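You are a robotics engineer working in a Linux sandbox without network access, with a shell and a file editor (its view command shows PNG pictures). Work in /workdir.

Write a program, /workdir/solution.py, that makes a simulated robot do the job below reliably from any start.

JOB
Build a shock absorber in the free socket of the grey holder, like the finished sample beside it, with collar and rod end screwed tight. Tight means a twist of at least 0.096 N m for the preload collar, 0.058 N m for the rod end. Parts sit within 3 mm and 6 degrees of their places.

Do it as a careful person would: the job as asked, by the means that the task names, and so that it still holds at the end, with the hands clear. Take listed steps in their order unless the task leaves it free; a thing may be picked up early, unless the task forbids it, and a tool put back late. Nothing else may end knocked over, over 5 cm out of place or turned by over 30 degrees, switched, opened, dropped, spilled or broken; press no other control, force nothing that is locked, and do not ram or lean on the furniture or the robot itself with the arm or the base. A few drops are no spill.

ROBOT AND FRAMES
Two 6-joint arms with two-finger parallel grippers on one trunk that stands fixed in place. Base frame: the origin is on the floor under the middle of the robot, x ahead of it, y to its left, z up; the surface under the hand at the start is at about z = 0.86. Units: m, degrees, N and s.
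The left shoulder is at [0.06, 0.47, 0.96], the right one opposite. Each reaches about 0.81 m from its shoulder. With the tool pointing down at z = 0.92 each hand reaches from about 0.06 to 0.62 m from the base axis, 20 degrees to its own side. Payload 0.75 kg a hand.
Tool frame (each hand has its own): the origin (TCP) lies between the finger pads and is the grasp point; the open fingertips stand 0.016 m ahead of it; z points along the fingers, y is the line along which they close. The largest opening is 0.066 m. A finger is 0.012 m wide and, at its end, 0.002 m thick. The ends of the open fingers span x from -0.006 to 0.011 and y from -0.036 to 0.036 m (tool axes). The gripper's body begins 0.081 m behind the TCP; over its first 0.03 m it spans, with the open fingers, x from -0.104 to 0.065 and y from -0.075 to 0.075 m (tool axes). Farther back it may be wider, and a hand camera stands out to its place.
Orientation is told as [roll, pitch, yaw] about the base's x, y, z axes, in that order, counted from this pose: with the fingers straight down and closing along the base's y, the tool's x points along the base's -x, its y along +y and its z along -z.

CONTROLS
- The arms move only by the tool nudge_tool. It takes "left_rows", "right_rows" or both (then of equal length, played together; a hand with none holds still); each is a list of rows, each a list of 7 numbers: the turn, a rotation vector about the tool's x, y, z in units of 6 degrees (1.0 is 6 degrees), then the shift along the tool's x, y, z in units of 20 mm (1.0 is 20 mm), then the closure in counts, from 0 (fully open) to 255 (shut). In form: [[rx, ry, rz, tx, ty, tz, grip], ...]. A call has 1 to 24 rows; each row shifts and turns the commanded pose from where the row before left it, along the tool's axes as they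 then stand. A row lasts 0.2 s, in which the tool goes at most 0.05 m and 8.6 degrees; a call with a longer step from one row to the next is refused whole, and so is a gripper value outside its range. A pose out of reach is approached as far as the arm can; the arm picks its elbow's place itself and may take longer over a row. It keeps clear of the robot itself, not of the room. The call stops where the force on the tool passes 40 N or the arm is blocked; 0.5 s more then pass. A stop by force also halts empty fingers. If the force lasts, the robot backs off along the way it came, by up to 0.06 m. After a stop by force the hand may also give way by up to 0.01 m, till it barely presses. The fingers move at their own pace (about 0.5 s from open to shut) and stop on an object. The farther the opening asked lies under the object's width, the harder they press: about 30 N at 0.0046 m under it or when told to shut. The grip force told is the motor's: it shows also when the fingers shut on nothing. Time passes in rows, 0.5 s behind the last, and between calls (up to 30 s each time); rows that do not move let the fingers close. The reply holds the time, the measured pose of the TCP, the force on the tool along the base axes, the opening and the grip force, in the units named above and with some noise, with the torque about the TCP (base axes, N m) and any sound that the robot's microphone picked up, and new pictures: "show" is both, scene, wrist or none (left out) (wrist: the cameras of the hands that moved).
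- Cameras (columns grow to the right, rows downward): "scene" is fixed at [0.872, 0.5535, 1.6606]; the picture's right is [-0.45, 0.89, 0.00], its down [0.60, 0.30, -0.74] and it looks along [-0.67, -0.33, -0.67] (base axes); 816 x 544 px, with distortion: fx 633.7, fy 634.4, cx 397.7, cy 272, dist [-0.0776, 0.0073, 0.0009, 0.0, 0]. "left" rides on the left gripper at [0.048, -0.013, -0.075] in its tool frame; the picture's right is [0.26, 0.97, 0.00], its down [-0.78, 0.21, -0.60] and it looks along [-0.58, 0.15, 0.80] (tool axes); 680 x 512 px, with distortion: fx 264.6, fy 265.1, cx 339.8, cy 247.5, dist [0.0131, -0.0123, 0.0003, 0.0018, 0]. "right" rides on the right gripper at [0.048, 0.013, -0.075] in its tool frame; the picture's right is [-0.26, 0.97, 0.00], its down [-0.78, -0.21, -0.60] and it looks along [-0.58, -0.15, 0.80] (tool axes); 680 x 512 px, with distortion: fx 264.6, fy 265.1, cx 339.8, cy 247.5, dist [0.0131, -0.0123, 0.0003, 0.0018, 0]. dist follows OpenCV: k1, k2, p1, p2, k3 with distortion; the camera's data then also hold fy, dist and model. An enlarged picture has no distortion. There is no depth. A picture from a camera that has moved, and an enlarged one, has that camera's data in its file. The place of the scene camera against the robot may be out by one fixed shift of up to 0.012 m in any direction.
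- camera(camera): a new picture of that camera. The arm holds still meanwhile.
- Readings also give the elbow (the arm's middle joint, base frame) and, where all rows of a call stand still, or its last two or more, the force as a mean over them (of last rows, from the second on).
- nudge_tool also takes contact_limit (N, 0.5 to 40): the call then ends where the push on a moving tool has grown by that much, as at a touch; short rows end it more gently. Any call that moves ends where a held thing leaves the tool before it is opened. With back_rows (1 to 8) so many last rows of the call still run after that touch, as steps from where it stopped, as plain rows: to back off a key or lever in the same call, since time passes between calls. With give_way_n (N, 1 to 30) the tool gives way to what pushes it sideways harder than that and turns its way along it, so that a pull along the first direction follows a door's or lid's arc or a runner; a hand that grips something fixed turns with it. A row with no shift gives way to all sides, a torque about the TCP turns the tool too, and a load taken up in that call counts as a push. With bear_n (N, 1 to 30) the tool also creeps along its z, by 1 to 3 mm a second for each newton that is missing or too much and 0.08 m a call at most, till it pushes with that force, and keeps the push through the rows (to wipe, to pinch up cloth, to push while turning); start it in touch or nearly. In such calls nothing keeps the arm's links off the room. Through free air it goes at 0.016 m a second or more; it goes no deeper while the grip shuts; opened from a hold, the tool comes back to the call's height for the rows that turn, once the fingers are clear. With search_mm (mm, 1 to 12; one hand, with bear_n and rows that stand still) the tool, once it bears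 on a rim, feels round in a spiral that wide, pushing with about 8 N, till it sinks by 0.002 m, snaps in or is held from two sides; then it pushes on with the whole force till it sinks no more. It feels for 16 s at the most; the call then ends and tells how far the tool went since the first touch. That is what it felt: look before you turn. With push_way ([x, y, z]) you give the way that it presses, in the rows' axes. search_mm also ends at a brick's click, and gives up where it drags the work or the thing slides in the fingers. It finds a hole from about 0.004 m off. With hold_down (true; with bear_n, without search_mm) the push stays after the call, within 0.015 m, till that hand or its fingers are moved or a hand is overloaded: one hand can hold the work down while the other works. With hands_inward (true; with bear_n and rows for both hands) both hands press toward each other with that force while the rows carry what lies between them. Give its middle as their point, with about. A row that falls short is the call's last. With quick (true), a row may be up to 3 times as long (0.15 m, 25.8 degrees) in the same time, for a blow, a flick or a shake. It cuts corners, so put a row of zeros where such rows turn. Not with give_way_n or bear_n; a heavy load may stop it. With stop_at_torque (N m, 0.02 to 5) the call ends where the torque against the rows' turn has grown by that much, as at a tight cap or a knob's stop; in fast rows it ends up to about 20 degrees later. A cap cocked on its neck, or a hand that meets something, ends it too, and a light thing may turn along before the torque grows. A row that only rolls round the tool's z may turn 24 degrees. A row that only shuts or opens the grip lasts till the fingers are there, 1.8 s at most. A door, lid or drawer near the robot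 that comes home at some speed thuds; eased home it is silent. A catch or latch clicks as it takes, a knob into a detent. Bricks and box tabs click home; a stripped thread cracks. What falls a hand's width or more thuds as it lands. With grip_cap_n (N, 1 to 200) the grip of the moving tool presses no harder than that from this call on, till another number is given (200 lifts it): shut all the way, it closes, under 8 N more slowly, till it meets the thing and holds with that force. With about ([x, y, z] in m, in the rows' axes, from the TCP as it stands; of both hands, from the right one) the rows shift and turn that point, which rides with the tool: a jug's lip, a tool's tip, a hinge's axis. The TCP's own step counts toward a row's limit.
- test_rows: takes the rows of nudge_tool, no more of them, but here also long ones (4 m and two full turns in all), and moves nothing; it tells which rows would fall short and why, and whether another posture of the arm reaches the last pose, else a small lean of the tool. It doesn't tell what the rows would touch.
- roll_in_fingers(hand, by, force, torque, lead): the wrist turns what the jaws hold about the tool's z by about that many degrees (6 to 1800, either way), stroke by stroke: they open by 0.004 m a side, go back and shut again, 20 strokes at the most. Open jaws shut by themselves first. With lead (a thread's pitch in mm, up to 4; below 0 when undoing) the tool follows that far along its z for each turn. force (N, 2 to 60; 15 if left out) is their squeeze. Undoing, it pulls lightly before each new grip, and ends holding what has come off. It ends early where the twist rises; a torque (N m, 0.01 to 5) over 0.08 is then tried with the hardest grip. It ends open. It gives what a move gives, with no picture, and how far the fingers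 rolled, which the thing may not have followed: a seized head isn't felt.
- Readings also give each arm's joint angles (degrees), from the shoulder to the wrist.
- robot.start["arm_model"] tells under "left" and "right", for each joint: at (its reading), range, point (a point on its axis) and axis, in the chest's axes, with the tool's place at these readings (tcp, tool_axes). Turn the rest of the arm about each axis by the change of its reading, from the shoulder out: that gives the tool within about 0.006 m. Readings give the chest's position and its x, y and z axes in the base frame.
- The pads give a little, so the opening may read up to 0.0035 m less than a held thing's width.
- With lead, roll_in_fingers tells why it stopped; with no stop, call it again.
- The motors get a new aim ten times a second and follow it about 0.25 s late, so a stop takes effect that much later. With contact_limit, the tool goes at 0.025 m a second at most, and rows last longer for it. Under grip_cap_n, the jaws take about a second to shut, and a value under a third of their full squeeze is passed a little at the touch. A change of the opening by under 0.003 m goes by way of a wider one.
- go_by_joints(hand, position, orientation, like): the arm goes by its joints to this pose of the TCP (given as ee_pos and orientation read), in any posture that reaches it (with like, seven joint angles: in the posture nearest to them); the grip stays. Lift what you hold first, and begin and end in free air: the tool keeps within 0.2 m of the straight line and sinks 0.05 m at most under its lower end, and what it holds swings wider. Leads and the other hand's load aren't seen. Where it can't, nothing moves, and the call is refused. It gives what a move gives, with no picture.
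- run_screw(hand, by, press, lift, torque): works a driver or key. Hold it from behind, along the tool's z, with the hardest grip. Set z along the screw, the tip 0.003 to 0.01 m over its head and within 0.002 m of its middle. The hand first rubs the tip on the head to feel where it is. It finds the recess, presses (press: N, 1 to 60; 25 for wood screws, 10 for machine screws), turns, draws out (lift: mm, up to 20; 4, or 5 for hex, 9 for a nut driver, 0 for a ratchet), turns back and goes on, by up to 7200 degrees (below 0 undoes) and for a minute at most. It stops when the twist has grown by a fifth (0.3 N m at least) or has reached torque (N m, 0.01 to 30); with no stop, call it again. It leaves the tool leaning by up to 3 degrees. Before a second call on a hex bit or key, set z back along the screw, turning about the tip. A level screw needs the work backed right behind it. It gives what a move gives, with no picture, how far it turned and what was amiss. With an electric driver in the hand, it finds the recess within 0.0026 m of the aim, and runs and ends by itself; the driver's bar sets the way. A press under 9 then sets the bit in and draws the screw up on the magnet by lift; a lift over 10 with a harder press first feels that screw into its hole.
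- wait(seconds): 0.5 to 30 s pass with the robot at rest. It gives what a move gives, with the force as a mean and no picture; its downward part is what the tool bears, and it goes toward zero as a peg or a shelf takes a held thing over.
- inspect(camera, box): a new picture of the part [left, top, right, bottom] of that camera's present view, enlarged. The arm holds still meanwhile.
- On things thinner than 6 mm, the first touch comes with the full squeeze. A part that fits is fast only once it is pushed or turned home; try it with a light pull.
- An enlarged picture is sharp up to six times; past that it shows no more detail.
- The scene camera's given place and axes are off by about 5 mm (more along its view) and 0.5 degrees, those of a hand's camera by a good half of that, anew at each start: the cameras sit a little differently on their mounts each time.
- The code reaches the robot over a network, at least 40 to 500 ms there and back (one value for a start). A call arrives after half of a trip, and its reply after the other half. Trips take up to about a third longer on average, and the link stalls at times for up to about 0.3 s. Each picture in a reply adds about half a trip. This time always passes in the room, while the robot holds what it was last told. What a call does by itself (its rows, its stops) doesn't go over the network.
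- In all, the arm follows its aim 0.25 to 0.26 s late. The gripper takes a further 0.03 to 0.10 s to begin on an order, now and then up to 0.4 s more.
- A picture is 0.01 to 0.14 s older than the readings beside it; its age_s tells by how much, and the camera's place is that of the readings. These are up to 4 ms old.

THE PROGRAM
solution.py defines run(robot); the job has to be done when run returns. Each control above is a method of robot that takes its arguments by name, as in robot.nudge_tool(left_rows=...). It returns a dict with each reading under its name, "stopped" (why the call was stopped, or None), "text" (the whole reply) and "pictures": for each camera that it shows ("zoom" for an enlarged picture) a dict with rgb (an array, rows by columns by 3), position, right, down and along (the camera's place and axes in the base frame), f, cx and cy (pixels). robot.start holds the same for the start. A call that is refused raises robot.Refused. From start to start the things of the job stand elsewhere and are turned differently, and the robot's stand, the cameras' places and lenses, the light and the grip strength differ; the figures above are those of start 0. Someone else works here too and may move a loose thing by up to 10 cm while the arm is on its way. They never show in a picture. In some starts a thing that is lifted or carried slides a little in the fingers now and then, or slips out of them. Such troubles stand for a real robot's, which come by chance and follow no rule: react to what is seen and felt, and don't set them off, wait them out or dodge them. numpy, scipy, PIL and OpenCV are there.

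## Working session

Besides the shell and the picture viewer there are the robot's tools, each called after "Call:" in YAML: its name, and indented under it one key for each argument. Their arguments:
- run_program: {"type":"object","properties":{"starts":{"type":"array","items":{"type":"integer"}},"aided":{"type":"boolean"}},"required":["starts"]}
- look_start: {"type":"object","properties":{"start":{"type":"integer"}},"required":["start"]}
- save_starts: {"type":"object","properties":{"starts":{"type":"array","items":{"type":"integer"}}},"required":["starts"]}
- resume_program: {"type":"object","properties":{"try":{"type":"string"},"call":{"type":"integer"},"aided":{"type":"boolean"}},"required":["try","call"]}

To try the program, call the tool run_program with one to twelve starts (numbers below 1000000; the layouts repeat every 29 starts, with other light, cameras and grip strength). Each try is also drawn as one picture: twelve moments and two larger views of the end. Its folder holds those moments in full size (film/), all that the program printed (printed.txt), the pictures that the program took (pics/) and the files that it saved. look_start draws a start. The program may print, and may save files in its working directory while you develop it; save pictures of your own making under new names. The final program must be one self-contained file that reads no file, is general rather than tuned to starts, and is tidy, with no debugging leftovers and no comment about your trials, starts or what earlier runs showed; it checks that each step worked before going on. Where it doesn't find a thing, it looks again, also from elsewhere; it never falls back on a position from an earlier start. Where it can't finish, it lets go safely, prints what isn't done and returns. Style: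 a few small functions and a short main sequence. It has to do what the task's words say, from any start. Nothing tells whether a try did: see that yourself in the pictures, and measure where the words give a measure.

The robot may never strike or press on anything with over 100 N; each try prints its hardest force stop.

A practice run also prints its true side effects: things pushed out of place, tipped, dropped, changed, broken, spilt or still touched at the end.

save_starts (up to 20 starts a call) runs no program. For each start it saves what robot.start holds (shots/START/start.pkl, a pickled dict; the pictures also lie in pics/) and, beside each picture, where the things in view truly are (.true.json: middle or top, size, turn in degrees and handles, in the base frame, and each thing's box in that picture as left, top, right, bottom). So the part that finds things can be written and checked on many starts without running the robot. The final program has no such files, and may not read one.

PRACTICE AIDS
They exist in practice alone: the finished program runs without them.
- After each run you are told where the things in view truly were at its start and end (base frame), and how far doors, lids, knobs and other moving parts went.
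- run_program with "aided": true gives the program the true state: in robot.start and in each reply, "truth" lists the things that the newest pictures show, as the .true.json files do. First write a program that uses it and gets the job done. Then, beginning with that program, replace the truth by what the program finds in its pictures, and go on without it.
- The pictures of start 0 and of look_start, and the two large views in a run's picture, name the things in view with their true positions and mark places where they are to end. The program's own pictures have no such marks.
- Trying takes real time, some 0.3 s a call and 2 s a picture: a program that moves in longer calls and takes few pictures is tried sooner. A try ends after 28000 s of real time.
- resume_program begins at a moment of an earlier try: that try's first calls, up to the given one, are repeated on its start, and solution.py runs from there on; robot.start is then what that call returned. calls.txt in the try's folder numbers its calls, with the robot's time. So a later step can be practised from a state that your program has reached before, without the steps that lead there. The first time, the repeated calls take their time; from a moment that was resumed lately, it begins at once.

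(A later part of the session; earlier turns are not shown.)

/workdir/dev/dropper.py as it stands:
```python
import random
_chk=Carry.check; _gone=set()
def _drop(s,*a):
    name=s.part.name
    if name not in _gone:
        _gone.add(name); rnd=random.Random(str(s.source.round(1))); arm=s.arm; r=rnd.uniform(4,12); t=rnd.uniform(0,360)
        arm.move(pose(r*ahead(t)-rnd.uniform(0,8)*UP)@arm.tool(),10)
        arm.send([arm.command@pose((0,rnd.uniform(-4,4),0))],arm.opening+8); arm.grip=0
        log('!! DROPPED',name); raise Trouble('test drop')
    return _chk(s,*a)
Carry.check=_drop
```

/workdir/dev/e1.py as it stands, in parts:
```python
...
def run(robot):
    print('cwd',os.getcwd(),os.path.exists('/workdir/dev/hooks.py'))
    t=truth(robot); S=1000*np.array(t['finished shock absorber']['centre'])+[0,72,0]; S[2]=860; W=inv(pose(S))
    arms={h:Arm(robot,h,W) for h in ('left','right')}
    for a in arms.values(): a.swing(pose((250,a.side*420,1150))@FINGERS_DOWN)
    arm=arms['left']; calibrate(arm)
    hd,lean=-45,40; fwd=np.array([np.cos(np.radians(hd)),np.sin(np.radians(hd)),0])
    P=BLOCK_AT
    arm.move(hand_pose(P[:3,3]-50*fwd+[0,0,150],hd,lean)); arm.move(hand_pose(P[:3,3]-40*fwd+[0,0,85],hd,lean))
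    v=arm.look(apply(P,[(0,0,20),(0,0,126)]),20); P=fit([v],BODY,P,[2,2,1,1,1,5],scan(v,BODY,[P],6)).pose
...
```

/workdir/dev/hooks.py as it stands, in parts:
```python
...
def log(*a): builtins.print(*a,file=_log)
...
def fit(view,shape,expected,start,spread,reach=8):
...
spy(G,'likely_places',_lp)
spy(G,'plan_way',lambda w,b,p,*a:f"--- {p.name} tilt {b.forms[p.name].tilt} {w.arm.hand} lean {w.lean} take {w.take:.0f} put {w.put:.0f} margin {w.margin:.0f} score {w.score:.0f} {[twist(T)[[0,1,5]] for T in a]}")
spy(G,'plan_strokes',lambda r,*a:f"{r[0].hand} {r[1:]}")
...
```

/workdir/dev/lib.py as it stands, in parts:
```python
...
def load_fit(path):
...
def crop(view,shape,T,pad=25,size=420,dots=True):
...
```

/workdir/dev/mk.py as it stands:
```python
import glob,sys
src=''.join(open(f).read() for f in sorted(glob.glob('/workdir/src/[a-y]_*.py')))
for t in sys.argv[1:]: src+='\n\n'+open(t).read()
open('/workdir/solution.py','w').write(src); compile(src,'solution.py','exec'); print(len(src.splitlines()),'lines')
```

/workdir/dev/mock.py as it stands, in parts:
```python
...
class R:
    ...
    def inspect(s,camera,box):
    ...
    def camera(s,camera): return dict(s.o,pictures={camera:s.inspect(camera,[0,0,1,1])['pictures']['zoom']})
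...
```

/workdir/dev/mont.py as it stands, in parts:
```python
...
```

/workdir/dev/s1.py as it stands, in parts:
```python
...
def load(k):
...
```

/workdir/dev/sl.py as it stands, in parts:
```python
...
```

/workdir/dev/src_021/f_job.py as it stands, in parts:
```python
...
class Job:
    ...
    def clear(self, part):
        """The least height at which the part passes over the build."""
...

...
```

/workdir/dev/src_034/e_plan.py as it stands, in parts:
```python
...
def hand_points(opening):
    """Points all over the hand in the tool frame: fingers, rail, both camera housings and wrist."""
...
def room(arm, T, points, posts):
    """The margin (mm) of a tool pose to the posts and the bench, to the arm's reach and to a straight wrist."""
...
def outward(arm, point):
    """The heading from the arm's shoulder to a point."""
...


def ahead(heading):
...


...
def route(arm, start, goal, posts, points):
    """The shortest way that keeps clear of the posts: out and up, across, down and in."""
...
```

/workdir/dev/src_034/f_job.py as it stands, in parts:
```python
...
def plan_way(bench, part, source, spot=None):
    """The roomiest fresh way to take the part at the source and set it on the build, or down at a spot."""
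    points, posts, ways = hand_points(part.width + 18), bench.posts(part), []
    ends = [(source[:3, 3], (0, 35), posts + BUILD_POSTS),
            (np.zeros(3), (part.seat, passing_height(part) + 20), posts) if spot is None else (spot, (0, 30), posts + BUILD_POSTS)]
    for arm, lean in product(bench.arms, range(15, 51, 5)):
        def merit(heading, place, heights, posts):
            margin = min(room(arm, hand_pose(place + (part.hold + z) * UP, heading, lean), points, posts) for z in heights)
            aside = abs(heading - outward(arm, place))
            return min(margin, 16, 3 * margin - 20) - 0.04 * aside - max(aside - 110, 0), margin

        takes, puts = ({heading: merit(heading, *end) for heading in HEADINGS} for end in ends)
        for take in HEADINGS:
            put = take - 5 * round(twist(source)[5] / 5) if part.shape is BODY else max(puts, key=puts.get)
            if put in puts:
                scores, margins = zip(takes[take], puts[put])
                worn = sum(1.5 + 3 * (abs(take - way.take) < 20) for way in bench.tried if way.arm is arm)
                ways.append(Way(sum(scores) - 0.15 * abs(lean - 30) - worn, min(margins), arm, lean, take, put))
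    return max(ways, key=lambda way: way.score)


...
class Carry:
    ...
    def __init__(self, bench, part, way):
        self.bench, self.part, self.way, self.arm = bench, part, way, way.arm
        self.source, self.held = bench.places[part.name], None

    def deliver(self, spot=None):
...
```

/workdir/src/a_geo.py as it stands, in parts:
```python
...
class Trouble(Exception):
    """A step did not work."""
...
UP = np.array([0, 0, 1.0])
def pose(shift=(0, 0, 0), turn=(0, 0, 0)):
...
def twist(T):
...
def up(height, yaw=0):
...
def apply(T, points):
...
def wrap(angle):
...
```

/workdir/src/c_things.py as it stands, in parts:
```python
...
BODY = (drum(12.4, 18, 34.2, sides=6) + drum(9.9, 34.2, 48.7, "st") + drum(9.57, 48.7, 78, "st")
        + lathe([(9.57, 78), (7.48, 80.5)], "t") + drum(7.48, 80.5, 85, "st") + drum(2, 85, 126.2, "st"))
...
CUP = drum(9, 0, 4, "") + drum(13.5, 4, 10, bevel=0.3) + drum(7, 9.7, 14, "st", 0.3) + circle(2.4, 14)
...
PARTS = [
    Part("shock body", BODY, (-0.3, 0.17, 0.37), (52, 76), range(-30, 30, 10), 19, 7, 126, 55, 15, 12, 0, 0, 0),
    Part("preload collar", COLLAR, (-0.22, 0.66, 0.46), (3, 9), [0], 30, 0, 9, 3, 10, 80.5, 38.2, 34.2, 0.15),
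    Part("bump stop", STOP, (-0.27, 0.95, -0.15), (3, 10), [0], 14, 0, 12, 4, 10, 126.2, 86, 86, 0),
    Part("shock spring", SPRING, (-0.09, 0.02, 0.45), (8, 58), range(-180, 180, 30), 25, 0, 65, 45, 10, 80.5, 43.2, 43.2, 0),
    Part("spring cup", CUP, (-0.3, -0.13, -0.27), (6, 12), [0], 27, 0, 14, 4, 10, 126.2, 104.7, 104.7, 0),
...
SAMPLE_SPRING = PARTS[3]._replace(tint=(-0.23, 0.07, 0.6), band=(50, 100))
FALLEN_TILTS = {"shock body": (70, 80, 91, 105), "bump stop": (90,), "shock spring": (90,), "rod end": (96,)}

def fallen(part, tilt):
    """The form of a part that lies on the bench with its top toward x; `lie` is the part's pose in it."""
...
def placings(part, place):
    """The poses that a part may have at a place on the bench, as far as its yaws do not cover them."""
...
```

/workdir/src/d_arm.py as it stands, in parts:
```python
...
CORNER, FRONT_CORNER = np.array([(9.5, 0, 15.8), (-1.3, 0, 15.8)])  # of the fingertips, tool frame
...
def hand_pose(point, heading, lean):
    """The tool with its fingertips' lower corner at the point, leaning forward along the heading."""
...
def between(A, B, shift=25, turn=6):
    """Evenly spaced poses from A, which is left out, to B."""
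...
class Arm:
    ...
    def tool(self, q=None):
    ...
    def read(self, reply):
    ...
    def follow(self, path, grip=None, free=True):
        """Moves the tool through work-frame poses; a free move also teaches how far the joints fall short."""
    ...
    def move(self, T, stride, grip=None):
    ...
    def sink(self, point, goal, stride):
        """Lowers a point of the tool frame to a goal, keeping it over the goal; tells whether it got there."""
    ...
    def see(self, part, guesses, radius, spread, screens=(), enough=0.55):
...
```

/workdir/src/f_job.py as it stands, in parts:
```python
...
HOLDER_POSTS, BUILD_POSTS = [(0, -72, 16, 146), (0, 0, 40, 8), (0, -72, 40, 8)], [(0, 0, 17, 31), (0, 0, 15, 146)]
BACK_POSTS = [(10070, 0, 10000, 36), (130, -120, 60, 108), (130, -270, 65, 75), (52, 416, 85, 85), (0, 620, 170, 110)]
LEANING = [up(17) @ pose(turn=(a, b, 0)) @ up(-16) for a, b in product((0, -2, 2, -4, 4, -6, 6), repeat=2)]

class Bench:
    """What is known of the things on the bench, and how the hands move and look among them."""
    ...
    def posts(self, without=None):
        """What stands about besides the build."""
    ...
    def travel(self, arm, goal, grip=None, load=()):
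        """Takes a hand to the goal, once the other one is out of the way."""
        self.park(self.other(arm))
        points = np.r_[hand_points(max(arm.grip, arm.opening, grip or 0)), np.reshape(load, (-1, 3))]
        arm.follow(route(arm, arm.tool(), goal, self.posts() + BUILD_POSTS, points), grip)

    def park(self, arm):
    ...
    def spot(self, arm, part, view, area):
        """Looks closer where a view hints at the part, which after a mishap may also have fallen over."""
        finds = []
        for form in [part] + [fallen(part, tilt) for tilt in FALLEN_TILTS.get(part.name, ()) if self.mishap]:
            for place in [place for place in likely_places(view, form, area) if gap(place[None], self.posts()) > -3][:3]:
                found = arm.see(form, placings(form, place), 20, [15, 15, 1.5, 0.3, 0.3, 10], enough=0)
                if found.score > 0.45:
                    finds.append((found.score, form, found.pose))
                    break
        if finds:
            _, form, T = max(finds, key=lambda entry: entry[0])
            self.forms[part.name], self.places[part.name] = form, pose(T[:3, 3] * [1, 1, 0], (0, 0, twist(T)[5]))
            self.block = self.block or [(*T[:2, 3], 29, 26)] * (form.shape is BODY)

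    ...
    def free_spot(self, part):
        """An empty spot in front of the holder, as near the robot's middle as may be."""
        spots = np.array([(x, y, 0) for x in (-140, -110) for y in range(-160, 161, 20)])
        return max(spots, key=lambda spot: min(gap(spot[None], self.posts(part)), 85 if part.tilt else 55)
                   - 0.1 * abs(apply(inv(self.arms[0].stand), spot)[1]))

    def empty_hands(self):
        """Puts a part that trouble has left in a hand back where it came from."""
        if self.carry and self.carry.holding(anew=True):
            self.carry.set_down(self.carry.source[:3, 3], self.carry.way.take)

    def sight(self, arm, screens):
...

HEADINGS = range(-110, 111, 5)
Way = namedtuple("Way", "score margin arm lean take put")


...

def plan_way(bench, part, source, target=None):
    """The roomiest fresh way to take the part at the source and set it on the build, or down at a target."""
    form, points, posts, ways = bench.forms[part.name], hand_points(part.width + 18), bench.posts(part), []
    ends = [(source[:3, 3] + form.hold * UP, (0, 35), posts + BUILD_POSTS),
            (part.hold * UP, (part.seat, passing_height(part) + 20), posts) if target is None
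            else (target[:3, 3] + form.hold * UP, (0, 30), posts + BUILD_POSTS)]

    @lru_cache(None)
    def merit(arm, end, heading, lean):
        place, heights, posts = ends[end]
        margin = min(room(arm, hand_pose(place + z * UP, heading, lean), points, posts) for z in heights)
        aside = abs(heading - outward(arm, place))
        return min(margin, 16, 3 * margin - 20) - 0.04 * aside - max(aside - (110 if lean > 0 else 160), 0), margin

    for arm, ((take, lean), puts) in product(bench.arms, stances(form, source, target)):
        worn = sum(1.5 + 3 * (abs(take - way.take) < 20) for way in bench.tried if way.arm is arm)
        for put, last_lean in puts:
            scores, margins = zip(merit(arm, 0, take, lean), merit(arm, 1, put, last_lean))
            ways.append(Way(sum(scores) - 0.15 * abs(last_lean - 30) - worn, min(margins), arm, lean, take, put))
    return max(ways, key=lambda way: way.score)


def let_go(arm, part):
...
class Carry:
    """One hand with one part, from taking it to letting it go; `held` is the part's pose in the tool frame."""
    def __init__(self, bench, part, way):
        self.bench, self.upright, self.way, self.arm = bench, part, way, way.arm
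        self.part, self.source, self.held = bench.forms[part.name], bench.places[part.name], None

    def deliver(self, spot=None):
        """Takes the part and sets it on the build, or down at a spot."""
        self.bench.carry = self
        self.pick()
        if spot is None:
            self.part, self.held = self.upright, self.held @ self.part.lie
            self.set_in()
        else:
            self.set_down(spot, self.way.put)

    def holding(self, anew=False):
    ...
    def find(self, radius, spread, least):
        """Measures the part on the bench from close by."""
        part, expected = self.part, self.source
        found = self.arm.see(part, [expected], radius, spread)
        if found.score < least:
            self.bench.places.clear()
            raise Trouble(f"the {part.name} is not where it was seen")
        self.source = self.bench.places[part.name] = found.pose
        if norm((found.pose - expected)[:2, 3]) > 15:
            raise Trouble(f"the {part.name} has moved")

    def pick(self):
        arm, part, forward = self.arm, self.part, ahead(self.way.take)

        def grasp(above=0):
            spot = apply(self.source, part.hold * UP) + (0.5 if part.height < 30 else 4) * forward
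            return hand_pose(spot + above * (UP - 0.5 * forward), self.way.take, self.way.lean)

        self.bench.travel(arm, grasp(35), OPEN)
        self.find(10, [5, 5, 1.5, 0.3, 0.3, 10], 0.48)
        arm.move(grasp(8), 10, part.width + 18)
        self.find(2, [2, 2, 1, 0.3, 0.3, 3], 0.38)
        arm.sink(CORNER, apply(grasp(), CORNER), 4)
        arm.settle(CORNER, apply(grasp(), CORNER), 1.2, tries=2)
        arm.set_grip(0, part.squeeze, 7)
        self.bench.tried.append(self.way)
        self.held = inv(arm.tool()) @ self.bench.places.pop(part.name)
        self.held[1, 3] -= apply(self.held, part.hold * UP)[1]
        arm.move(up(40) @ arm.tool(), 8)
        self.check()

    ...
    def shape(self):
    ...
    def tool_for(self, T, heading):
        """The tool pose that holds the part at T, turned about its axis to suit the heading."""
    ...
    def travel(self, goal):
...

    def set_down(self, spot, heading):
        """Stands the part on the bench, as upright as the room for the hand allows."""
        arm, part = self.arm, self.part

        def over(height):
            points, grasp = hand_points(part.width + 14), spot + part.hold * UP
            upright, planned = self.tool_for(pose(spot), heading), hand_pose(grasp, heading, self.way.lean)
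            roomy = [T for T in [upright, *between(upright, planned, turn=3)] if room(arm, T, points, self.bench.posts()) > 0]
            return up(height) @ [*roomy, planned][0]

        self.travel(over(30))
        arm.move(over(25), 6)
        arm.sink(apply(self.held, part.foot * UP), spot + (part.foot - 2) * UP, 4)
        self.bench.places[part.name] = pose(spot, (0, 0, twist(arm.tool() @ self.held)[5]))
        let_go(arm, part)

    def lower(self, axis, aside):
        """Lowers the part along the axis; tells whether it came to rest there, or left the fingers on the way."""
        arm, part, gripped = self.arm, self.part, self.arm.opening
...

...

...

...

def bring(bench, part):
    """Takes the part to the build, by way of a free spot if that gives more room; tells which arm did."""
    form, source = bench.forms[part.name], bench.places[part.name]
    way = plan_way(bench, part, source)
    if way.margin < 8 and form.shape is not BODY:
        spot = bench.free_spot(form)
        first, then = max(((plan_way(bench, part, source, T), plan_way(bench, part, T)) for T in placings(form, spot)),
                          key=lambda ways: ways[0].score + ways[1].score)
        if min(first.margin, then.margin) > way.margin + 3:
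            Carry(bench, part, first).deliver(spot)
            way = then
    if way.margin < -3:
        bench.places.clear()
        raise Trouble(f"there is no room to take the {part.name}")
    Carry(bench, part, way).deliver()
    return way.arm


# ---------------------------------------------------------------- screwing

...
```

View /workdir/view/a.png

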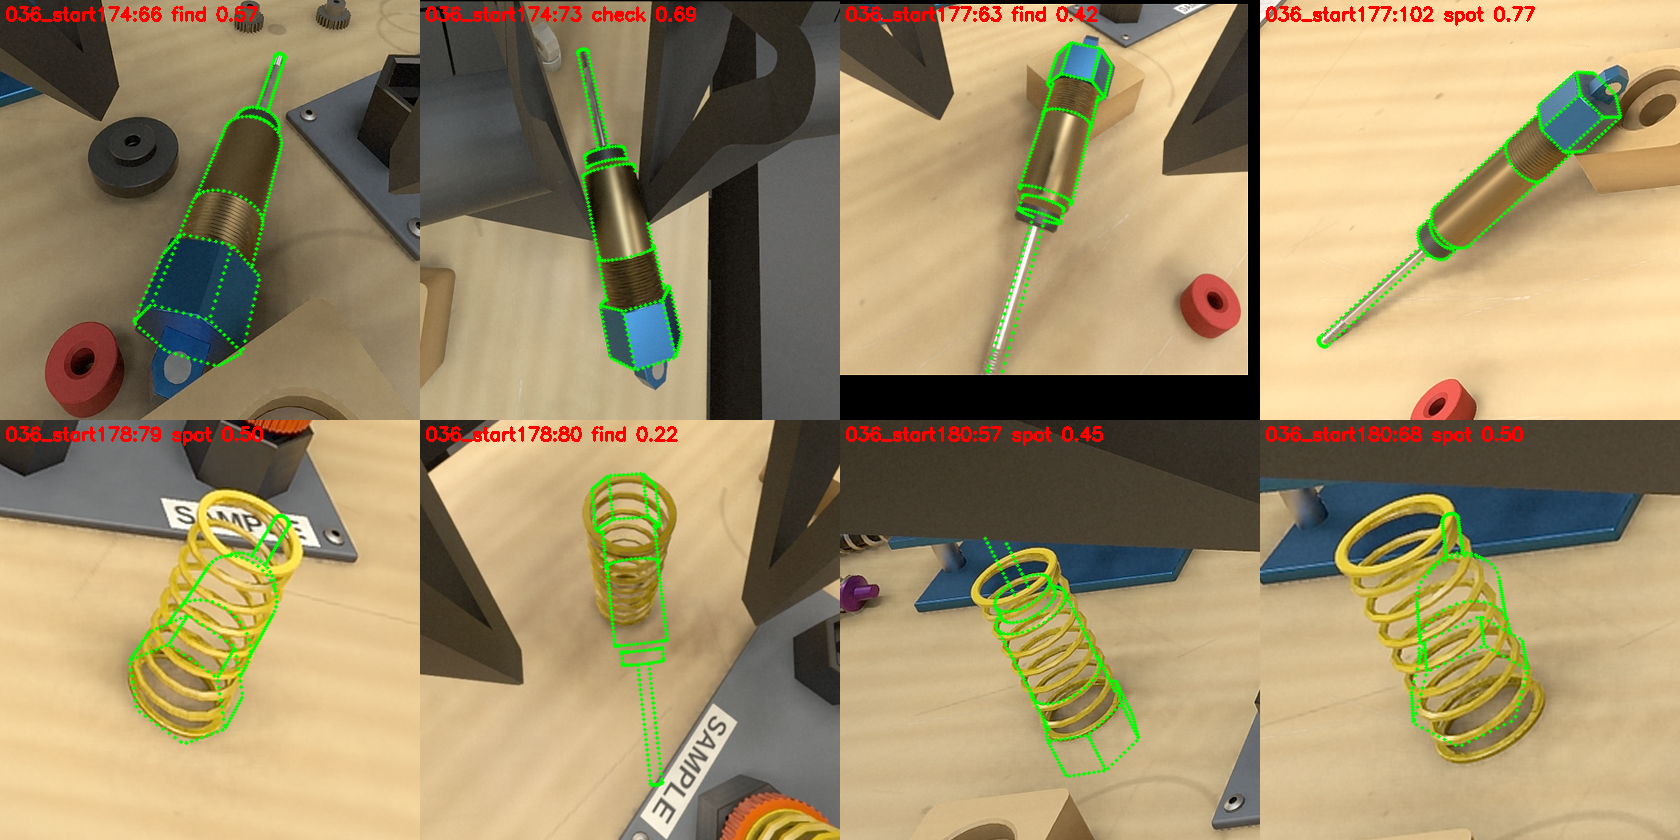

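```bash
cd /workdir; python3 dev/sl.py '02[5-9]_*' '030_*' | grep -o "[a-z]*#[0-9] d=\[[^]]*\]" | sed 's/ d=.*//' | sort | uniq -c | sort -rn | head -20 | tr '\n' ';'; echo; grep -n -B6 -A3 DROPPED runs/036_start178/log.txt | cut -c1-150; sed -n 52,60p runs/036_start178/calls.txt | cut -c1-200;  python3 dev/tr.py 036_start175 body 30 | grep -v " spot "; cd dev; python3 - <<'EOF'
from lib import *
import re
ims=[]
for r,part in (('036_start176','CUP'),('036_start179','CUP')):
    L=open(f'/workdir/runs/{r}/log.txt').read(); L=L[L.index('DROPPED spring cup'):]
    for n in re.findall(r'fit(\d+) find CUP',L)[:1]:
        d=load_fit(f'/workdir/runs/{r}/fit{n}.pkl'); ims.append(crop(d['views'][0],CUP,d['pose'],pad=60,dots=False))
for r in ('036_start178','036_start180'):
    fs=sorted(glob.glob(f'/workdir/runs/{r}/film/*')); print([f.split('/')[-1] for f in fs])
    d=load_fit(sorted(glob.glob(f'/workdir/runs/{r}/wide*.pkl'),key=lambda f:int(f[-7:-4])<50)[0]); im=d['views'][0].raw[::-1,::-1,::-1]; ims.append(cv2.resize(im,(560,420)))
cv2.imwrite('/workdir/view/a.png',np.hstack(ims))
EOF
```

```text
      5 collar#2;      3 spring#3;      3 spring#2;      1 cup#2;      1 collar#4;      1 collar#3;      1 body#5;
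97-route 15 rows least room 23 ends 64 23
98-travel err [-1.   2.1 -1.5] l n=44 t=69 corner [-59.7 101.   88.5] F [-4.2, 5.0, -1.4] open 66.0 q [45 12 97 -1 42  2]
99-  fit048 find BODY 0.72 off [-1.1 -1.  -1.3  0.   0.1  1.3] at [-50.3  88.3  -1.3]
100-  fit049 find BODY 0.76 off [ 0.3  0.  -0.4  0.   0.  -1. ] at [-50.   88.3  -1.7]
101-sink True err [ 0.  -0.7  0.8] l n=51 t=75 corner [-47.   84.8  54. ] F [0.6, -0.4, 2.5] open 37.0 q [45 18 97 -2 35  3]
102-settle err [ 0.  -0.7  0.8]
103:!! DROPPED shock body
104-!! TROUBLE in pick : test drop
105-route 16 rows least room 39 ends 39 63
106-route 12 rows least room 59 ends 63 73
52 78.0 s nudge_tool
53 79.8 s nudge_tool
54 80.8 s nudge_tool
55 82.2 s nudge_tool
56 84.8 s nudge_tool
57 88.7 s nudge_tool
58 89.6 s go_by_joints
59 92.6 s nudge_tool
60 92.8 s inspect
!! DROPPED shock body
!! TROUBLE in pick : test drop
travel err [-1. -2.9 1.1] r n=63 t=92 corner [-275.6 -40.2 293.1] F [0.9, -0.7, -3.1] open 66.1 q [ 80 -12 87 -25 93 62]
plan_way --- shock body tilt 91 right lean -31 take -43 put -30 margin -21 score -78 [array([ 20.8,  69.4, -43.4])] (+24)
travel err [-7.6 -9.2 -6.2] r n=79 t=102 corner [ 3.3 69.4 34.6] F [11.7, 12.5, -0.1] open 66.1 q [ 48 57 28 -13 95 87]
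 fit067 find body@91 0.62 off [ 1.9 2. 1.9 1.1 0.8 -0.7] at [23.5 69.6 1.9]
 fit068 find body@91 0.71 off [-0.1 -1.1 -6.2 -2.1 1.1 -0.1] at [22.6 69. -4.3]
sink False err [ 0.4 0.2 11. ] r n=87 t=109 corner [26.1 66.4 12.4] F [-6.7, -7.5, -1.1] open 37.1 q [ 47 61 25 -14 92 86]
 fit069 check body@91 0.66 off [-0.7 0.2 4.1 0.5 -0.1 0.6] at [19.9 66.9 39.1]
check held [ 16.5 0.2 23.5 0.2 -162.4 -2.9] open 18.3
!! TROUBLE in route : the right hand has no clear way
travel err [-0.8 -1.1 -7.2] r n=92 t=118 corner [24.4 64.3 27.9] F [3.4, 5.2, 0.8] open 18.3 q [ 48 60 23 -16 95 86]
 fit070 check body@91 0.71 off [ 0.1 -0.8 2. -0.3 -0.8 0.3] at [21. 67. 20.5]
check held [ 15.8 -0.5 21.5 -0.3 -163.2 -3.4] open 18.3
sink False err [1.2 1.8 7.7] r n=103 t=128 corner [27.2 67.9 8.7] F [1.1, 0.4, 4.4] open 18.3 q [ 47 56 35 -15 84 89]
plan_way --- shock body tilt 91 right lean -31 take -43 put -30 margin -21 score -84 [array([ 22.6,  69. , -43.4])] (+24)
travel err [ -6.4 -10. -3.6] r n=106 t=134 corner [ 6.4 68.3 32.9] F [10.6, 11.3, 0.0] open 66.1 q [ 48 57 27 -13 95 87]
 fit071 find body@91 0.64 off [-0.6 2.4 5.9 1. 0.9 0.2] at [23.8 71.1 1.6]
 fit072 find body@91 0.66 off [ 0. -0.1 0.5 -1.7 -0.1 0.1] at [23.8 71. 2.1]
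sink True err [-8.6 -2.9 -5.2] r n=109 t=136 corner [18.2 65.3 2.6] F [9.5, 9.0, -1.5] open 37.1 q [ 47 61 26 -13 93 86]
 fit073 check body@91 0.62 off [ 0.1 -0.8 4.3 0.1 0.3 -0.4] at [16.8 63.1 42.3]
 fit074 check body@91 0.64 off [ 0. -1.6 -0.7 -0.1 0.3 -0.4] at [16.1 62.5 40.4]
 fit075 check body@91 0.64 off [-0.1 -2.2 2.8 -0. 0.3 -0.6] at [15.7 62.2 40.8]
check held [ 15.5 -0.9 20.4 1. -162.7 -4. ] open 18.3
!! TROUBLE in route : the right hand has no clear way
travel err [-1.1 -0.2 -0.4] r n=118 t=148 corner [26.1 68.2 37.8] F [-3.5, -4.0, -0.2] open 18.3 q [ 48 62 17 -15 97 85]
 fit076 check body@91 0.67 off [-0.2 0.1 0.5 -0.7 -0.3 0.3] at [22.4 70.9 32.2]
check held [ 15.5 -0.8 19.8 0.4 -162.9 -4.9] open 18.3
sink False err [-0.1 0.5 3.8] r n=132 t=161 corner [27.3 68.8 9.5] F [-8.4, -8.6, -0.5] open 18.3 q [ 47 55 36 -15 84 89]
['00_0s.png', '01_19s.png', '02_46s.png', '03_65s.png', '04_93s.png', '05_109s.png', '06_136s.png', '07_165s.png', '08_208s.png', '09_252s.png', '10_313s.png', '11_353s.png']
['00_0s.png', '01_41s.png', '02_66s.png', '03_104s.png', '04_132s.png', '05_190s.png', '06_240s.png', '07_335s.png', '08_414s.png', '09_569s.png', '10_666s.png', '11_768s.png']
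```

View /workdir/view/a.png

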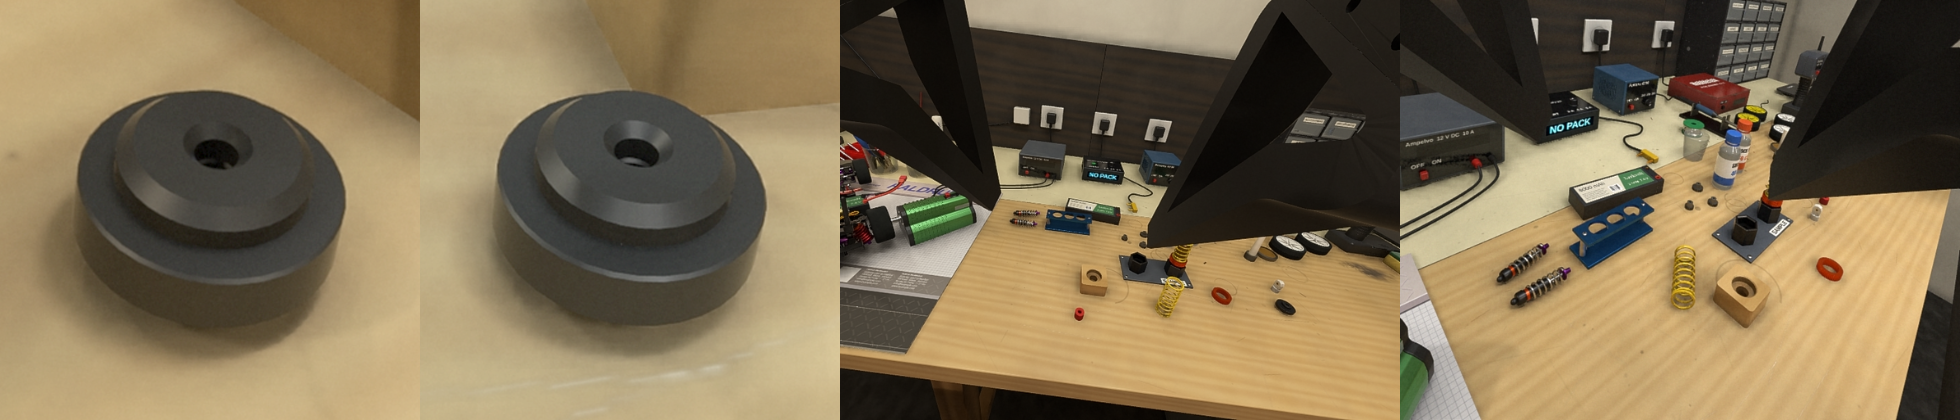

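```bash
cd /workdir/dev; python3 - <<'EOF'
from lib import *
ims=[cv2.imread(f) for f in ('/workdir/runs/036_start178/film/04_93s.png','/workdir/runs/036_start180/film/03_104s.png')]
print(ims[0].shape); cv2.imwrite('/workdir/view/a.png',np.hstack([i[:i.shape[0]*3//4,i.shape[1]//3:] for i in ims]))
EOF
grep -m3 -n "travel err.* l n=" ../runs/036_start180/log.txt | cut -c1-100 | tail -1; sed -n '/DROPPED/,$p' ../runs/036_start180/log.txt | grep -n ">>\| l n=" | head -3 | cut -c1-150
```

```text
(400, 640, 3)
62:travel err [ 0.8 -1.4  4.8] l n=23 t=41 corner [-129.1   88.5  189.8] F [2.9, -6.8, 2.5] open 66.
54:travel err [-0.5  1.9  0.3] l n=84 t=114 corner [21.8 96.1 54.4] F [-7.0, 3.7, -0.3] open 66.0 q [34 48 43 18 99 66]
104:travel err [-0.1  0.6 -4. ] l n=120 t=142 corner [-220.2  157.6  286. ] F [-0.2, 4.5, -5.0] open 66.0 q [ 80 -11  87 -30  95  65]
145:travel err [-0.2 -0.3  4.1] l n=134 t=163 corner [14.5 83.9 58.2] F [2.1, -0.9, 2.5] open 66.0 q [35 45 50 20 94 72]
```

View /workdir/view/a.png

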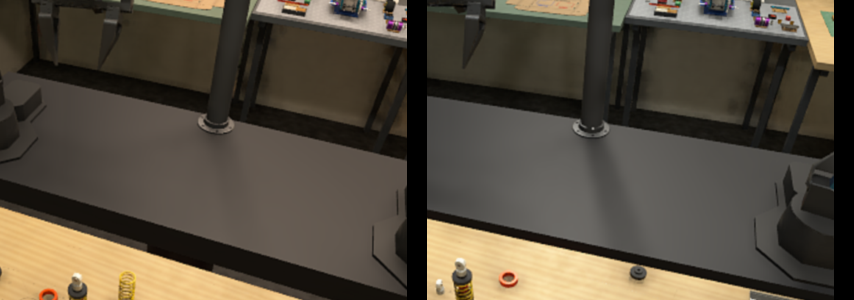

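```bash
cd /workdir; cat > solution.py <<'EOF'
def run(robot):
    o=robot.start; print(o['left_opening'],o['left_grip_force'],o['left_ee_pos'])
    robot.camera(camera='left'); robot.inspect(camera='scene',box=[250,200,650,466])
EOF
```

```text
(no output)
```

Call:
resume_program:
  try: "036_start178"
  call: 56

```text
start 178: the program ran to its end; ended at 85 s after 2 calls; force stops 0; side effects: shock body is still touched; picture: runs/037_start178/film.png
truly, at the start (base frame, m): shock body middle [0.425, 0.108, 0.925], turned -90.0 degrees; bump stop middle [0.362, 0.131, 0.866], turned 22.0 degrees; shock spring middle [0.391, -0.009, 0.892], turned -102.0 degrees; spring cup middle [0.424, -0.233, 0.867], turned -93.0 degrees; preload collar middle [0.433, -0.126, 0.865], turned 115.0 degrees; rod end middle [0.466, -0.248, 0.873], turned -176.0 degrees; finished shock absorber middle [0.475, -0.052, 0.936], turned -90.0 degrees; oil bottle cap middle [0.568, -0.068, 0.954], turned -65.0 degrees; oil bottle cap middle [0.585, -0.132, 0.954], turned -112.0 degrees; shock oil bottle middle [0.568, -0.068, 0.909], turned -65.0 degrees; pinion gear middle [0.547, -0.011, 0.865], turned -40.0 degrees; pinion gear middle [0.563, 0.028, 0.865], turned -90.0 degrees; shock oil bottle middle [0.585, -0.132, 0.909], turned -112.0 degrees; shock stand middle [0.58, 0.16, 0.877], turned -90.0 degrees; felt dauber middle [0.552, -0.253, 0.895], turned -90.0 degrees; shock absorber middle [0.568, 0.263, 0.867], turned 0.0 degrees
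truly, at the end (base frame, m): shock body middle [0.421, 0.104, 0.926], turned -82.0 degrees; bump stop middle [0.362, 0.131, 0.866], turned 22.0 degrees; shock spring middle [0.391, -0.009, 0.892], turned -102.0 degrees; spring cup middle [0.424, -0.233, 0.867], turned -93.0 degrees; preload collar middle [0.433, -0.126, 0.865], turned 115.0 degrees; rod end middle [0.466, -0.248, 0.873], turned -176.0 degrees; finished shock absorber middle [0.475, -0.052, 0.936], turned -90.0 degrees; pinion gear middle [0.563, 0.028, 0.865], turned -90.0 degrees; pinion gear middle [0.547, -0.011, 0.865], turned -40.0 degrees; shock stand middle [0.58, 0.16, 0.877], turned -90.0 degrees; oil bottle cap middle [0.568, -0.068, 0.954], turned -65.0 degrees; pinion gear middle [0.586, -0.022, 0.865], turned 10.0 degrees; shock oil bottle middle [0.568, -0.068, 0.909], turned -65.0 degrees; spare battery middle [0.645, 0.1, 0.872], turned -97.0 degrees; shock absorber middle [0.568, 0.263, 0.867], turned 0.0 degrees; shock absorber middle [0.607, 0.263, 0.867], turned 12.0 degrees
truly, parts that move: left rear wheel turns from 0 (shut) to 360 (open) degrees: -0 at the start, -0 to -0 on the way, -0 at the end
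0.0 13.9 [0.4267, 0.091, 0.9644]
```

```bash
cd /workdir/dev; python3 - <<'EOF'
from lib import *
fs=sorted(glob.glob('/workdir/runs/037_start178/pics/*.png'))[-2:]; print(fs)
ims=[cv2.resize(cv2.imread(f),(640,460)) for f in fs]; cv2.imwrite('/workdir/view/a.png',np.hstack(ims))
EOF
```

```text
['/workdir/runs/037_start178/pics/071_left.png', '/workdir/runs/037_start178/pics/072_zoom.png']
```

View /workdir/view/a.png

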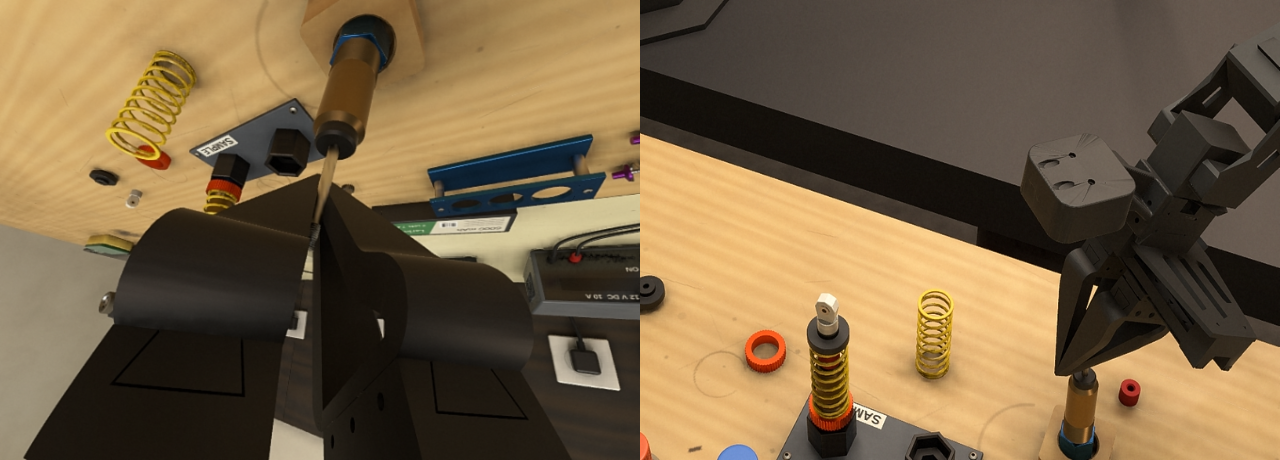

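```bash
cd /workdir; python3 - <<'EOF'
def sub(path,a,b,n=1):
    s=open(path).read(); assert s.count(a)==n,(path,a,s.count(a)); open(path,'w').write(s.replace(a,b))
J='src/f_job.py'
sub('src/c_things.py','(70, 80, 91, 105)','range(67, 116, 8)')
sub(J,'''        """Puts a part that trouble has left in a hand back where it came from."""
        if self.carry and self.carry.holding(anew=True):
            self.carry.set_down(self.carry.source[:3, 3], self.carry.way.take)
''','''        """Puts back a part that trouble has left in a hand, and opens fingers that may have shut on the thin rod."""
        carry = self.carry
        try:
            if carry and carry.holding(anew=True):
                carry.set_down(carry.source[:3, 3], carry.way.take)
        finally:
            if carry and carry.arm.grip == 0:
                let_go(carry.arm, carry.part)
''')
sub(J,'''                if found.score > 0.45:
                    finds''','''                if found.score > (0.52 if form.tilt else 0.45):
                    finds''')
sub(J,'''        arm.follow(route(arm, arm.tool(), goal, self.posts() + BUILD_POSTS, points), grip)
''','''        arm.follow(route(arm, arm.tool(), goal, self.posts() + BUILD_POSTS + [BENCH_TOP], points), grip)
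''')
sub(J,'''LEANING = ''','''BENCH_TOP = (0, 0, 10000, 0)
LEANING = ''')
sub(J,'''        margin = min(room(arm, hand_pose(place + z * UP, heading, lean), points, posts) for z in heights)
        aside = abs(heading - outward(arm, place))
        return min(margin, 16, 3 * margin - 20) - 0.04 * aside - max(aside - (110 if lean > 0 else 160), 0), margin
''','''        aside = abs(heading - outward(arm, place))
        margin = min(165 - aside, *(room(arm, hand_pose(place + z * UP, heading, lean), points, posts) for z in heights))
        return min(margin, 16, 3 * margin - 20) - 0.04 * aside - max(aside - 110, 0) * (lean > 0), margin
''')
sub(J,'''        self.bench, self.upright, self.way, self.arm = bench, part, way, way.arm
        self.part, self.source, self.held = bench.forms[part.name], bench.places[part.name], None
''','''        self.bench, self.part, self.way, self.arm = bench, part, way, way.arm
        self.form, self.source, self.held = bench.forms[part.name], bench.places[part.name], None
''')
sub(J,'''            self.part, self.held = self.upright, self.held @ self.part.lie
''','')
sub(J,'''        found = self.arm.see(part, [expected], radius, spread)
''','''        found = self.arm.see(self.form, [expected], radius, spread)
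''')
sub(J,'''            spot = apply(self.source, part.hold * UP) + (0.5 if part.height < 30 else 4) * forward
''','''            spot = apply(self.source, self.form.hold * UP) + (0.5 if part.height < 30 else 4) * forward
''')
sub(J,'''        self.held = inv(arm.tool()) @ self.bench.places.pop(part.name)
''','''        self.held = inv(arm.tool()) @ self.bench.places.pop(part.name) @ self.form.lie
''')
s=open(J).read(); a=s.index('    def set_down('); b=s.index('    def lower(')
s=s[:a]+'''    def set_down(self, spot, heading):
        """Sets the part on the bench as it was taken, but as upright as the room for the hand allows."""
        arm, part, points = self.arm, self.part, hand_points(self.part.width + 14)

        def over(height):
            planned = hand_pose(spot + self.form.hold * UP, heading, self.way.lean)
            best = planned if self.form.tilt else self.tool_for(pose(spot), heading)
            roomy = [T for T in [best, *between(best, planned, turn=3)] if room(arm, T, points, self.bench.posts()) > 0]
            return up(height) @ [*roomy, planned][0]

        self.travel(over(30))
        arm.move(over(25), 6)
        arm.sink(CORNER, apply(over(-2), CORNER), 4)
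        let_go(arm, part)
        self.bench.places[part.name] = pose(spot, (0, 0, twist(self.source)[5] + heading - self.way.take))

'''+s[b:]
open(J,'w').write(s)
sub(J,'if min(first.margin, then.margin) > way.margin + 3:','if min(first.margin, then.margin) > max(way.margin + 3, -3):')
EOF
cat > dev/p3.py <<'EOF'
from lib import *
import collections
class R: pass
def bench_for(k):
    r=R(); r.start=pickle.load(open(f'/workdir/shots/{k}/start.pkl','rb')); b=Bench(r)
    TR={x['name']:1000*np.array(x['centre']) for c in('scene','left','right') for x in json.load(open(f'/workdir/shots/{k}/pics/000_{c}.true.json'))['things']}
    O=TR['shock body']*[1,1,0]+[50,-88,860]
    for a in b.arms: a.stand=pose(-O)
    for p in PARTS: b.forms[p.name]=p; b.places[p.name]=pose((TR[p.name]-O)*[1,1,0])
    b.block=[(-50,88,29,26)]; return b,O
def best(b,part):
    form,source=b.forms[part.name],b.places[part.name]; way=plan_way(b,part,source); spot=b.free_spot(form)
    first,then=max(((plan_way(b,part,source,T),plan_way(b,part,T)) for T in placings(form,spot)),key=lambda w:w[0].score+w[1].score)
    return way,first,then
if __name__=='__main__':
  for k in map(int,sys.argv[1:]):
    b,O=bench_for(k); out=[]
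    for tilt,dist,th,yaw in [(91,75,-15,-46)]+[(91,85,t,t) for t in range(-180,180,45)]+[(115,50,t,t) for t in (-135,-45,45,135)]+[(67,35,t,t+180) for t in (-135,-45,45,135)]:
        b.forms['shock body']=fallen(PARTS[0],tilt); b.places['shock body']=pose(np.array([-50,88,0])+dist*ahead(th),(0,0,wrap(yaw)))
        w,f,t=best(b,PARTS[0]); out.append(f"{w.margin:.0f}/{f.margin:.0f},{t.margin:.0f}({f.arm.hand[0]}{f.lean})")
    print(k,O[:2].astype(int),' '.join(out))
EOF
cd dev; time python3 p3.py 0 1 2 4 18
```

```text
0 [425 -80] -11/-8,16(l15) 18/21,20(l15) -29/30,18(r15) -13/-7,18(r15) -24/-8,18(r5) -98/0,16(l15) -10/20,20(l15) 15/12,20(l15) -28/-2,20(l15) -28/12,-10(r-5) -34/-0,-10(r-25) -34/13,-10(l15) -30/14,-10(l5) 8/9,25(l5) 1/2,19(r-15) 8/9,25(l5) 1/8,31(r15)
1 [ 475 -130] -21/-17,20(r15) -10/-9,24(r15) -20/-6,24(r5) -13/-7,24(r15) -24/-8,24(r5) -114/-5,20(r15) -37/-18,20(r15) 21/17,24(r-25) -21/-6,20(r5) -37/12,-10(r-5) -34/-7,-10(r15) -36/11,-10(r15) -25/7,-10(r15) 8/8,18(r-5) 6/6,18(r-15) -19/8,27(r15) 1/9,27(r5)
2 [475  70] -68/1,24(l15) 24/38,24(l15) 14/16,24(l5) -13/-6,24(l15) -85/-11,24(l-5) -51/2,24(l15) -10/29,24(l15) 15/14,24(l15) -10/-5,24(l15) -10/15,-10(l-25) -109/-7,-10(l15) -34/15,-10(l15) -46/14,-10(l15) 8/9,27(l5) -11/-8,27(l5) 8/9,27(l5) 1/4,25(l-5)
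4 [475  20] -99/-3,-2(l15) 3/-4,-2(l-15) 5/6,-2(r15) -14/-7,-2(r15) -77/-13,-2(l15) -77/-3,-2(l15) -10/-3,-2(l15) 23/-5,-2(l15) -15/-5,-2(l15) -10/5,-11(l-25) -73/-8,-10(l15) -34/5,-11(l-25) -47/-8,-12(l15) 8/1,6(l-25) -15/-15,6(l-25) 8/1,6(l-25) 1/-7,-1(l15)
18 [425  20] -64/1,15(l15) 15/46,15(l15) 15/16,15(l5) -14/-6,15(l15) -39/-11,15(l-5) -36/2,15(l15) -10/11,15(l15) 15/21,15(l15) -20/38,15(l15) -10/15,-10(l-25) -38/-7,-10(l15) -34/14,-10(l15) -46/14,-10(l15) 7/9,27(l5) -19/-8,27(l5) 7/8,23(l-5) 1/4,23(l-5)
real	1m5.307s
user	1m5.347s
sys	0m0.048s
```

```bash
cd /workdir; python3 - <<'EOF'
def sub(path,a,b,n=1):
    s=open(path).read(); assert s.count(a)==n,(path,a,s.count(a)); open(path,'w').write(s.replace(a,b))
J='src/f_job.py'
sub('src/c_things.py','''FALLEN_TILTS = {"shock body": range(67, 116, 8), "bump stop": (90,), "shock spring": (90,), "rod end": (96,)}


def fallen(part, tilt):''','''FALLEN_TILTS = {"shock body": range(67, 116, 8), "bump stop": [91], "shock spring": [91], "rod end": [91, 99]}


def fallen(part, tilt=91):''')
sub(J,'''def plan_way(bench, part, source, target=None):''','''def plan_way(bench, part, form, source, target=None):''')
sub(J,'''    form, points, posts, ways = bench.forms[part.name], hand_points(part.width + 18), bench.posts(part), []
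''','''    points, posts, ways = hand_points(part.width + 18), bench.posts(part), []
''')
sub(J,'for y in range(-160, 161, 20)])','for y in range(-220, 221, 20)])')
s=open(J).read(); a=s.index('def bring('); b=s.index('# ---------------------------------------------------------------- screwing')
s=s[:a]+'''def bring(bench, part):
    """Takes the part to the build, by way of a free spot if that gives more room; tells which arm did."""
    form, source = bench.forms[part.name], bench.places[part.name]
    way = plan_way(bench, part, form, source)
    if way.margin < 8 and form.shape is not BODY:
        spot, laid = bench.free_spot(form), fallen(part) if form.tilt else part
        first, then = max(((plan_way(bench, part, form, source, T), plan_way(bench, part, laid, T)) for T in placings(form, spot)),
                          key=lambda ways: ways[0].score + ways[1].score)
        if min(first.margin, then.margin) > max(way.margin + 3, LEAST_ROOM):
            Carry(bench, part, first).deliver(spot)
            way, bench.forms[part.name] = then, laid
    if way.margin < LEAST_ROOM:
        bench.places.clear()
        raise Trouble(f"there is no room to take the {part.name}")
    Carry(bench, part, way).deliver()
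    return way.arm


'''+s[b:]
open(J,'w').write(s)
sub(J,'HEADINGS = range(-110, 111, 5)\n','HEADINGS = range(-110, 111, 5)\nLEAST_ROOM = -10  # the posts are wider than the things that they stand for\n')
H='dev/hooks.py'
sub(H,'lambda w,b,p,*a:f"--- {p.name} tilt {b.forms[p.name].tilt}','lambda w,b,p,fm,*a:f"--- {p.name} tilt {fm.tilt}')
sub('dev/p3.py','way=plan_way(b,part,source)','way=plan_way(b,part,form,source)')
sub('dev/p3.py','plan_way(b,part,source,T),plan_way(b,part,T)','plan_way(b,part,form,source,T),plan_way(b,part,fallen(part),T)')
EOF
cd dev; time python3 p3.py 1 4 7 10
```

```text
1 [ 475 -130] -21/-17,21(r15) -10/-7,21(l-15) -20/-7,7(r15) -13/-8,21(l-35) -24/-13,21(r15) -114/-5,21(r15) -37/-18,21(r15) 21/42,21(l15) -21/-7,21(l15) -37/-1,7(r15) -34/-7,21(r15) -36/0,21(r15) -25/5,21(l5) 8/1,21(r15) 6/-12,21(r15) -19/-0,7(r15) 1/1,21(l15)
4 [475  20] -99/-3,-2(l15) 3/-4,-2(l-15) 5/6,-2(r15) -14/-7,-2(r15) -77/-13,-2(l15) -77/-3,-2(l15) -10/-3,-2(l15) 23/-5,-2(l15) -15/-5,-2(l15) -10/5,-3(l-25) -73/-8,-2(l15) -34/5,-3(l-25) -47/-10,-2(l15) 8/1,-3(l-25) -15/-11,-2(l15) 8/1,-3(l-25) 1/-7,-2(l15)
7 [425  20] -64/-7,15(l15) 15/37,15(l15) -5/12,15(r15) -14/-7,15(r15) -39/-11,15(l-5) -36/-8,15(l15) -10/29,15(l15) 4/9,15(l-5) -20/10,15(l-5) -10/8,15(r15) -38/-7,15(l15) -34/15,15(l15) -46/13,15(l15) 7/9,15(l5) -19/-8,15(l5) 7/9,15(l5) 1/4,15(l-5)
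10 [475 -80] -49/-17,24(l-35) 15/44,24(r15) -24/11,24(r-5) -13/-7,24(r15) -24/-15,16(r15) -135/-11,24(l-35) -10/-22,24(r-25) 15/5,24(r-35) -23/-7,24(r-35) -28/10,24(r5) -34/-17,16(r-25) -34/-27,16(r15) -31/-11,24(r-35) -4/1,16(r15) -21/-17,16(r15) -10/-11,24(r15) -2/-12,23(r-35)
real	0m54.590s
user	0m54.657s
sys	0m0.076s
```

```bash
cd /workdir; cat > dev/only_body.py <<'EOF'
_m2=mount
def mount(bench,part):
    if part is not PARTS[0]: raise Trouble('end of test')
    _m2(bench,part)
EOF
python3 dev/mk.py dev/hooks.py dev/dropper.py dev/only_body.py; python3 dev/mock.py 3
```

```text
1356 lines
trouble: test drop
Not done: preload collar, bump stop, shock spring, spring cup, rod end; end of test.
calls 98 robot time 107 cpu 6
```

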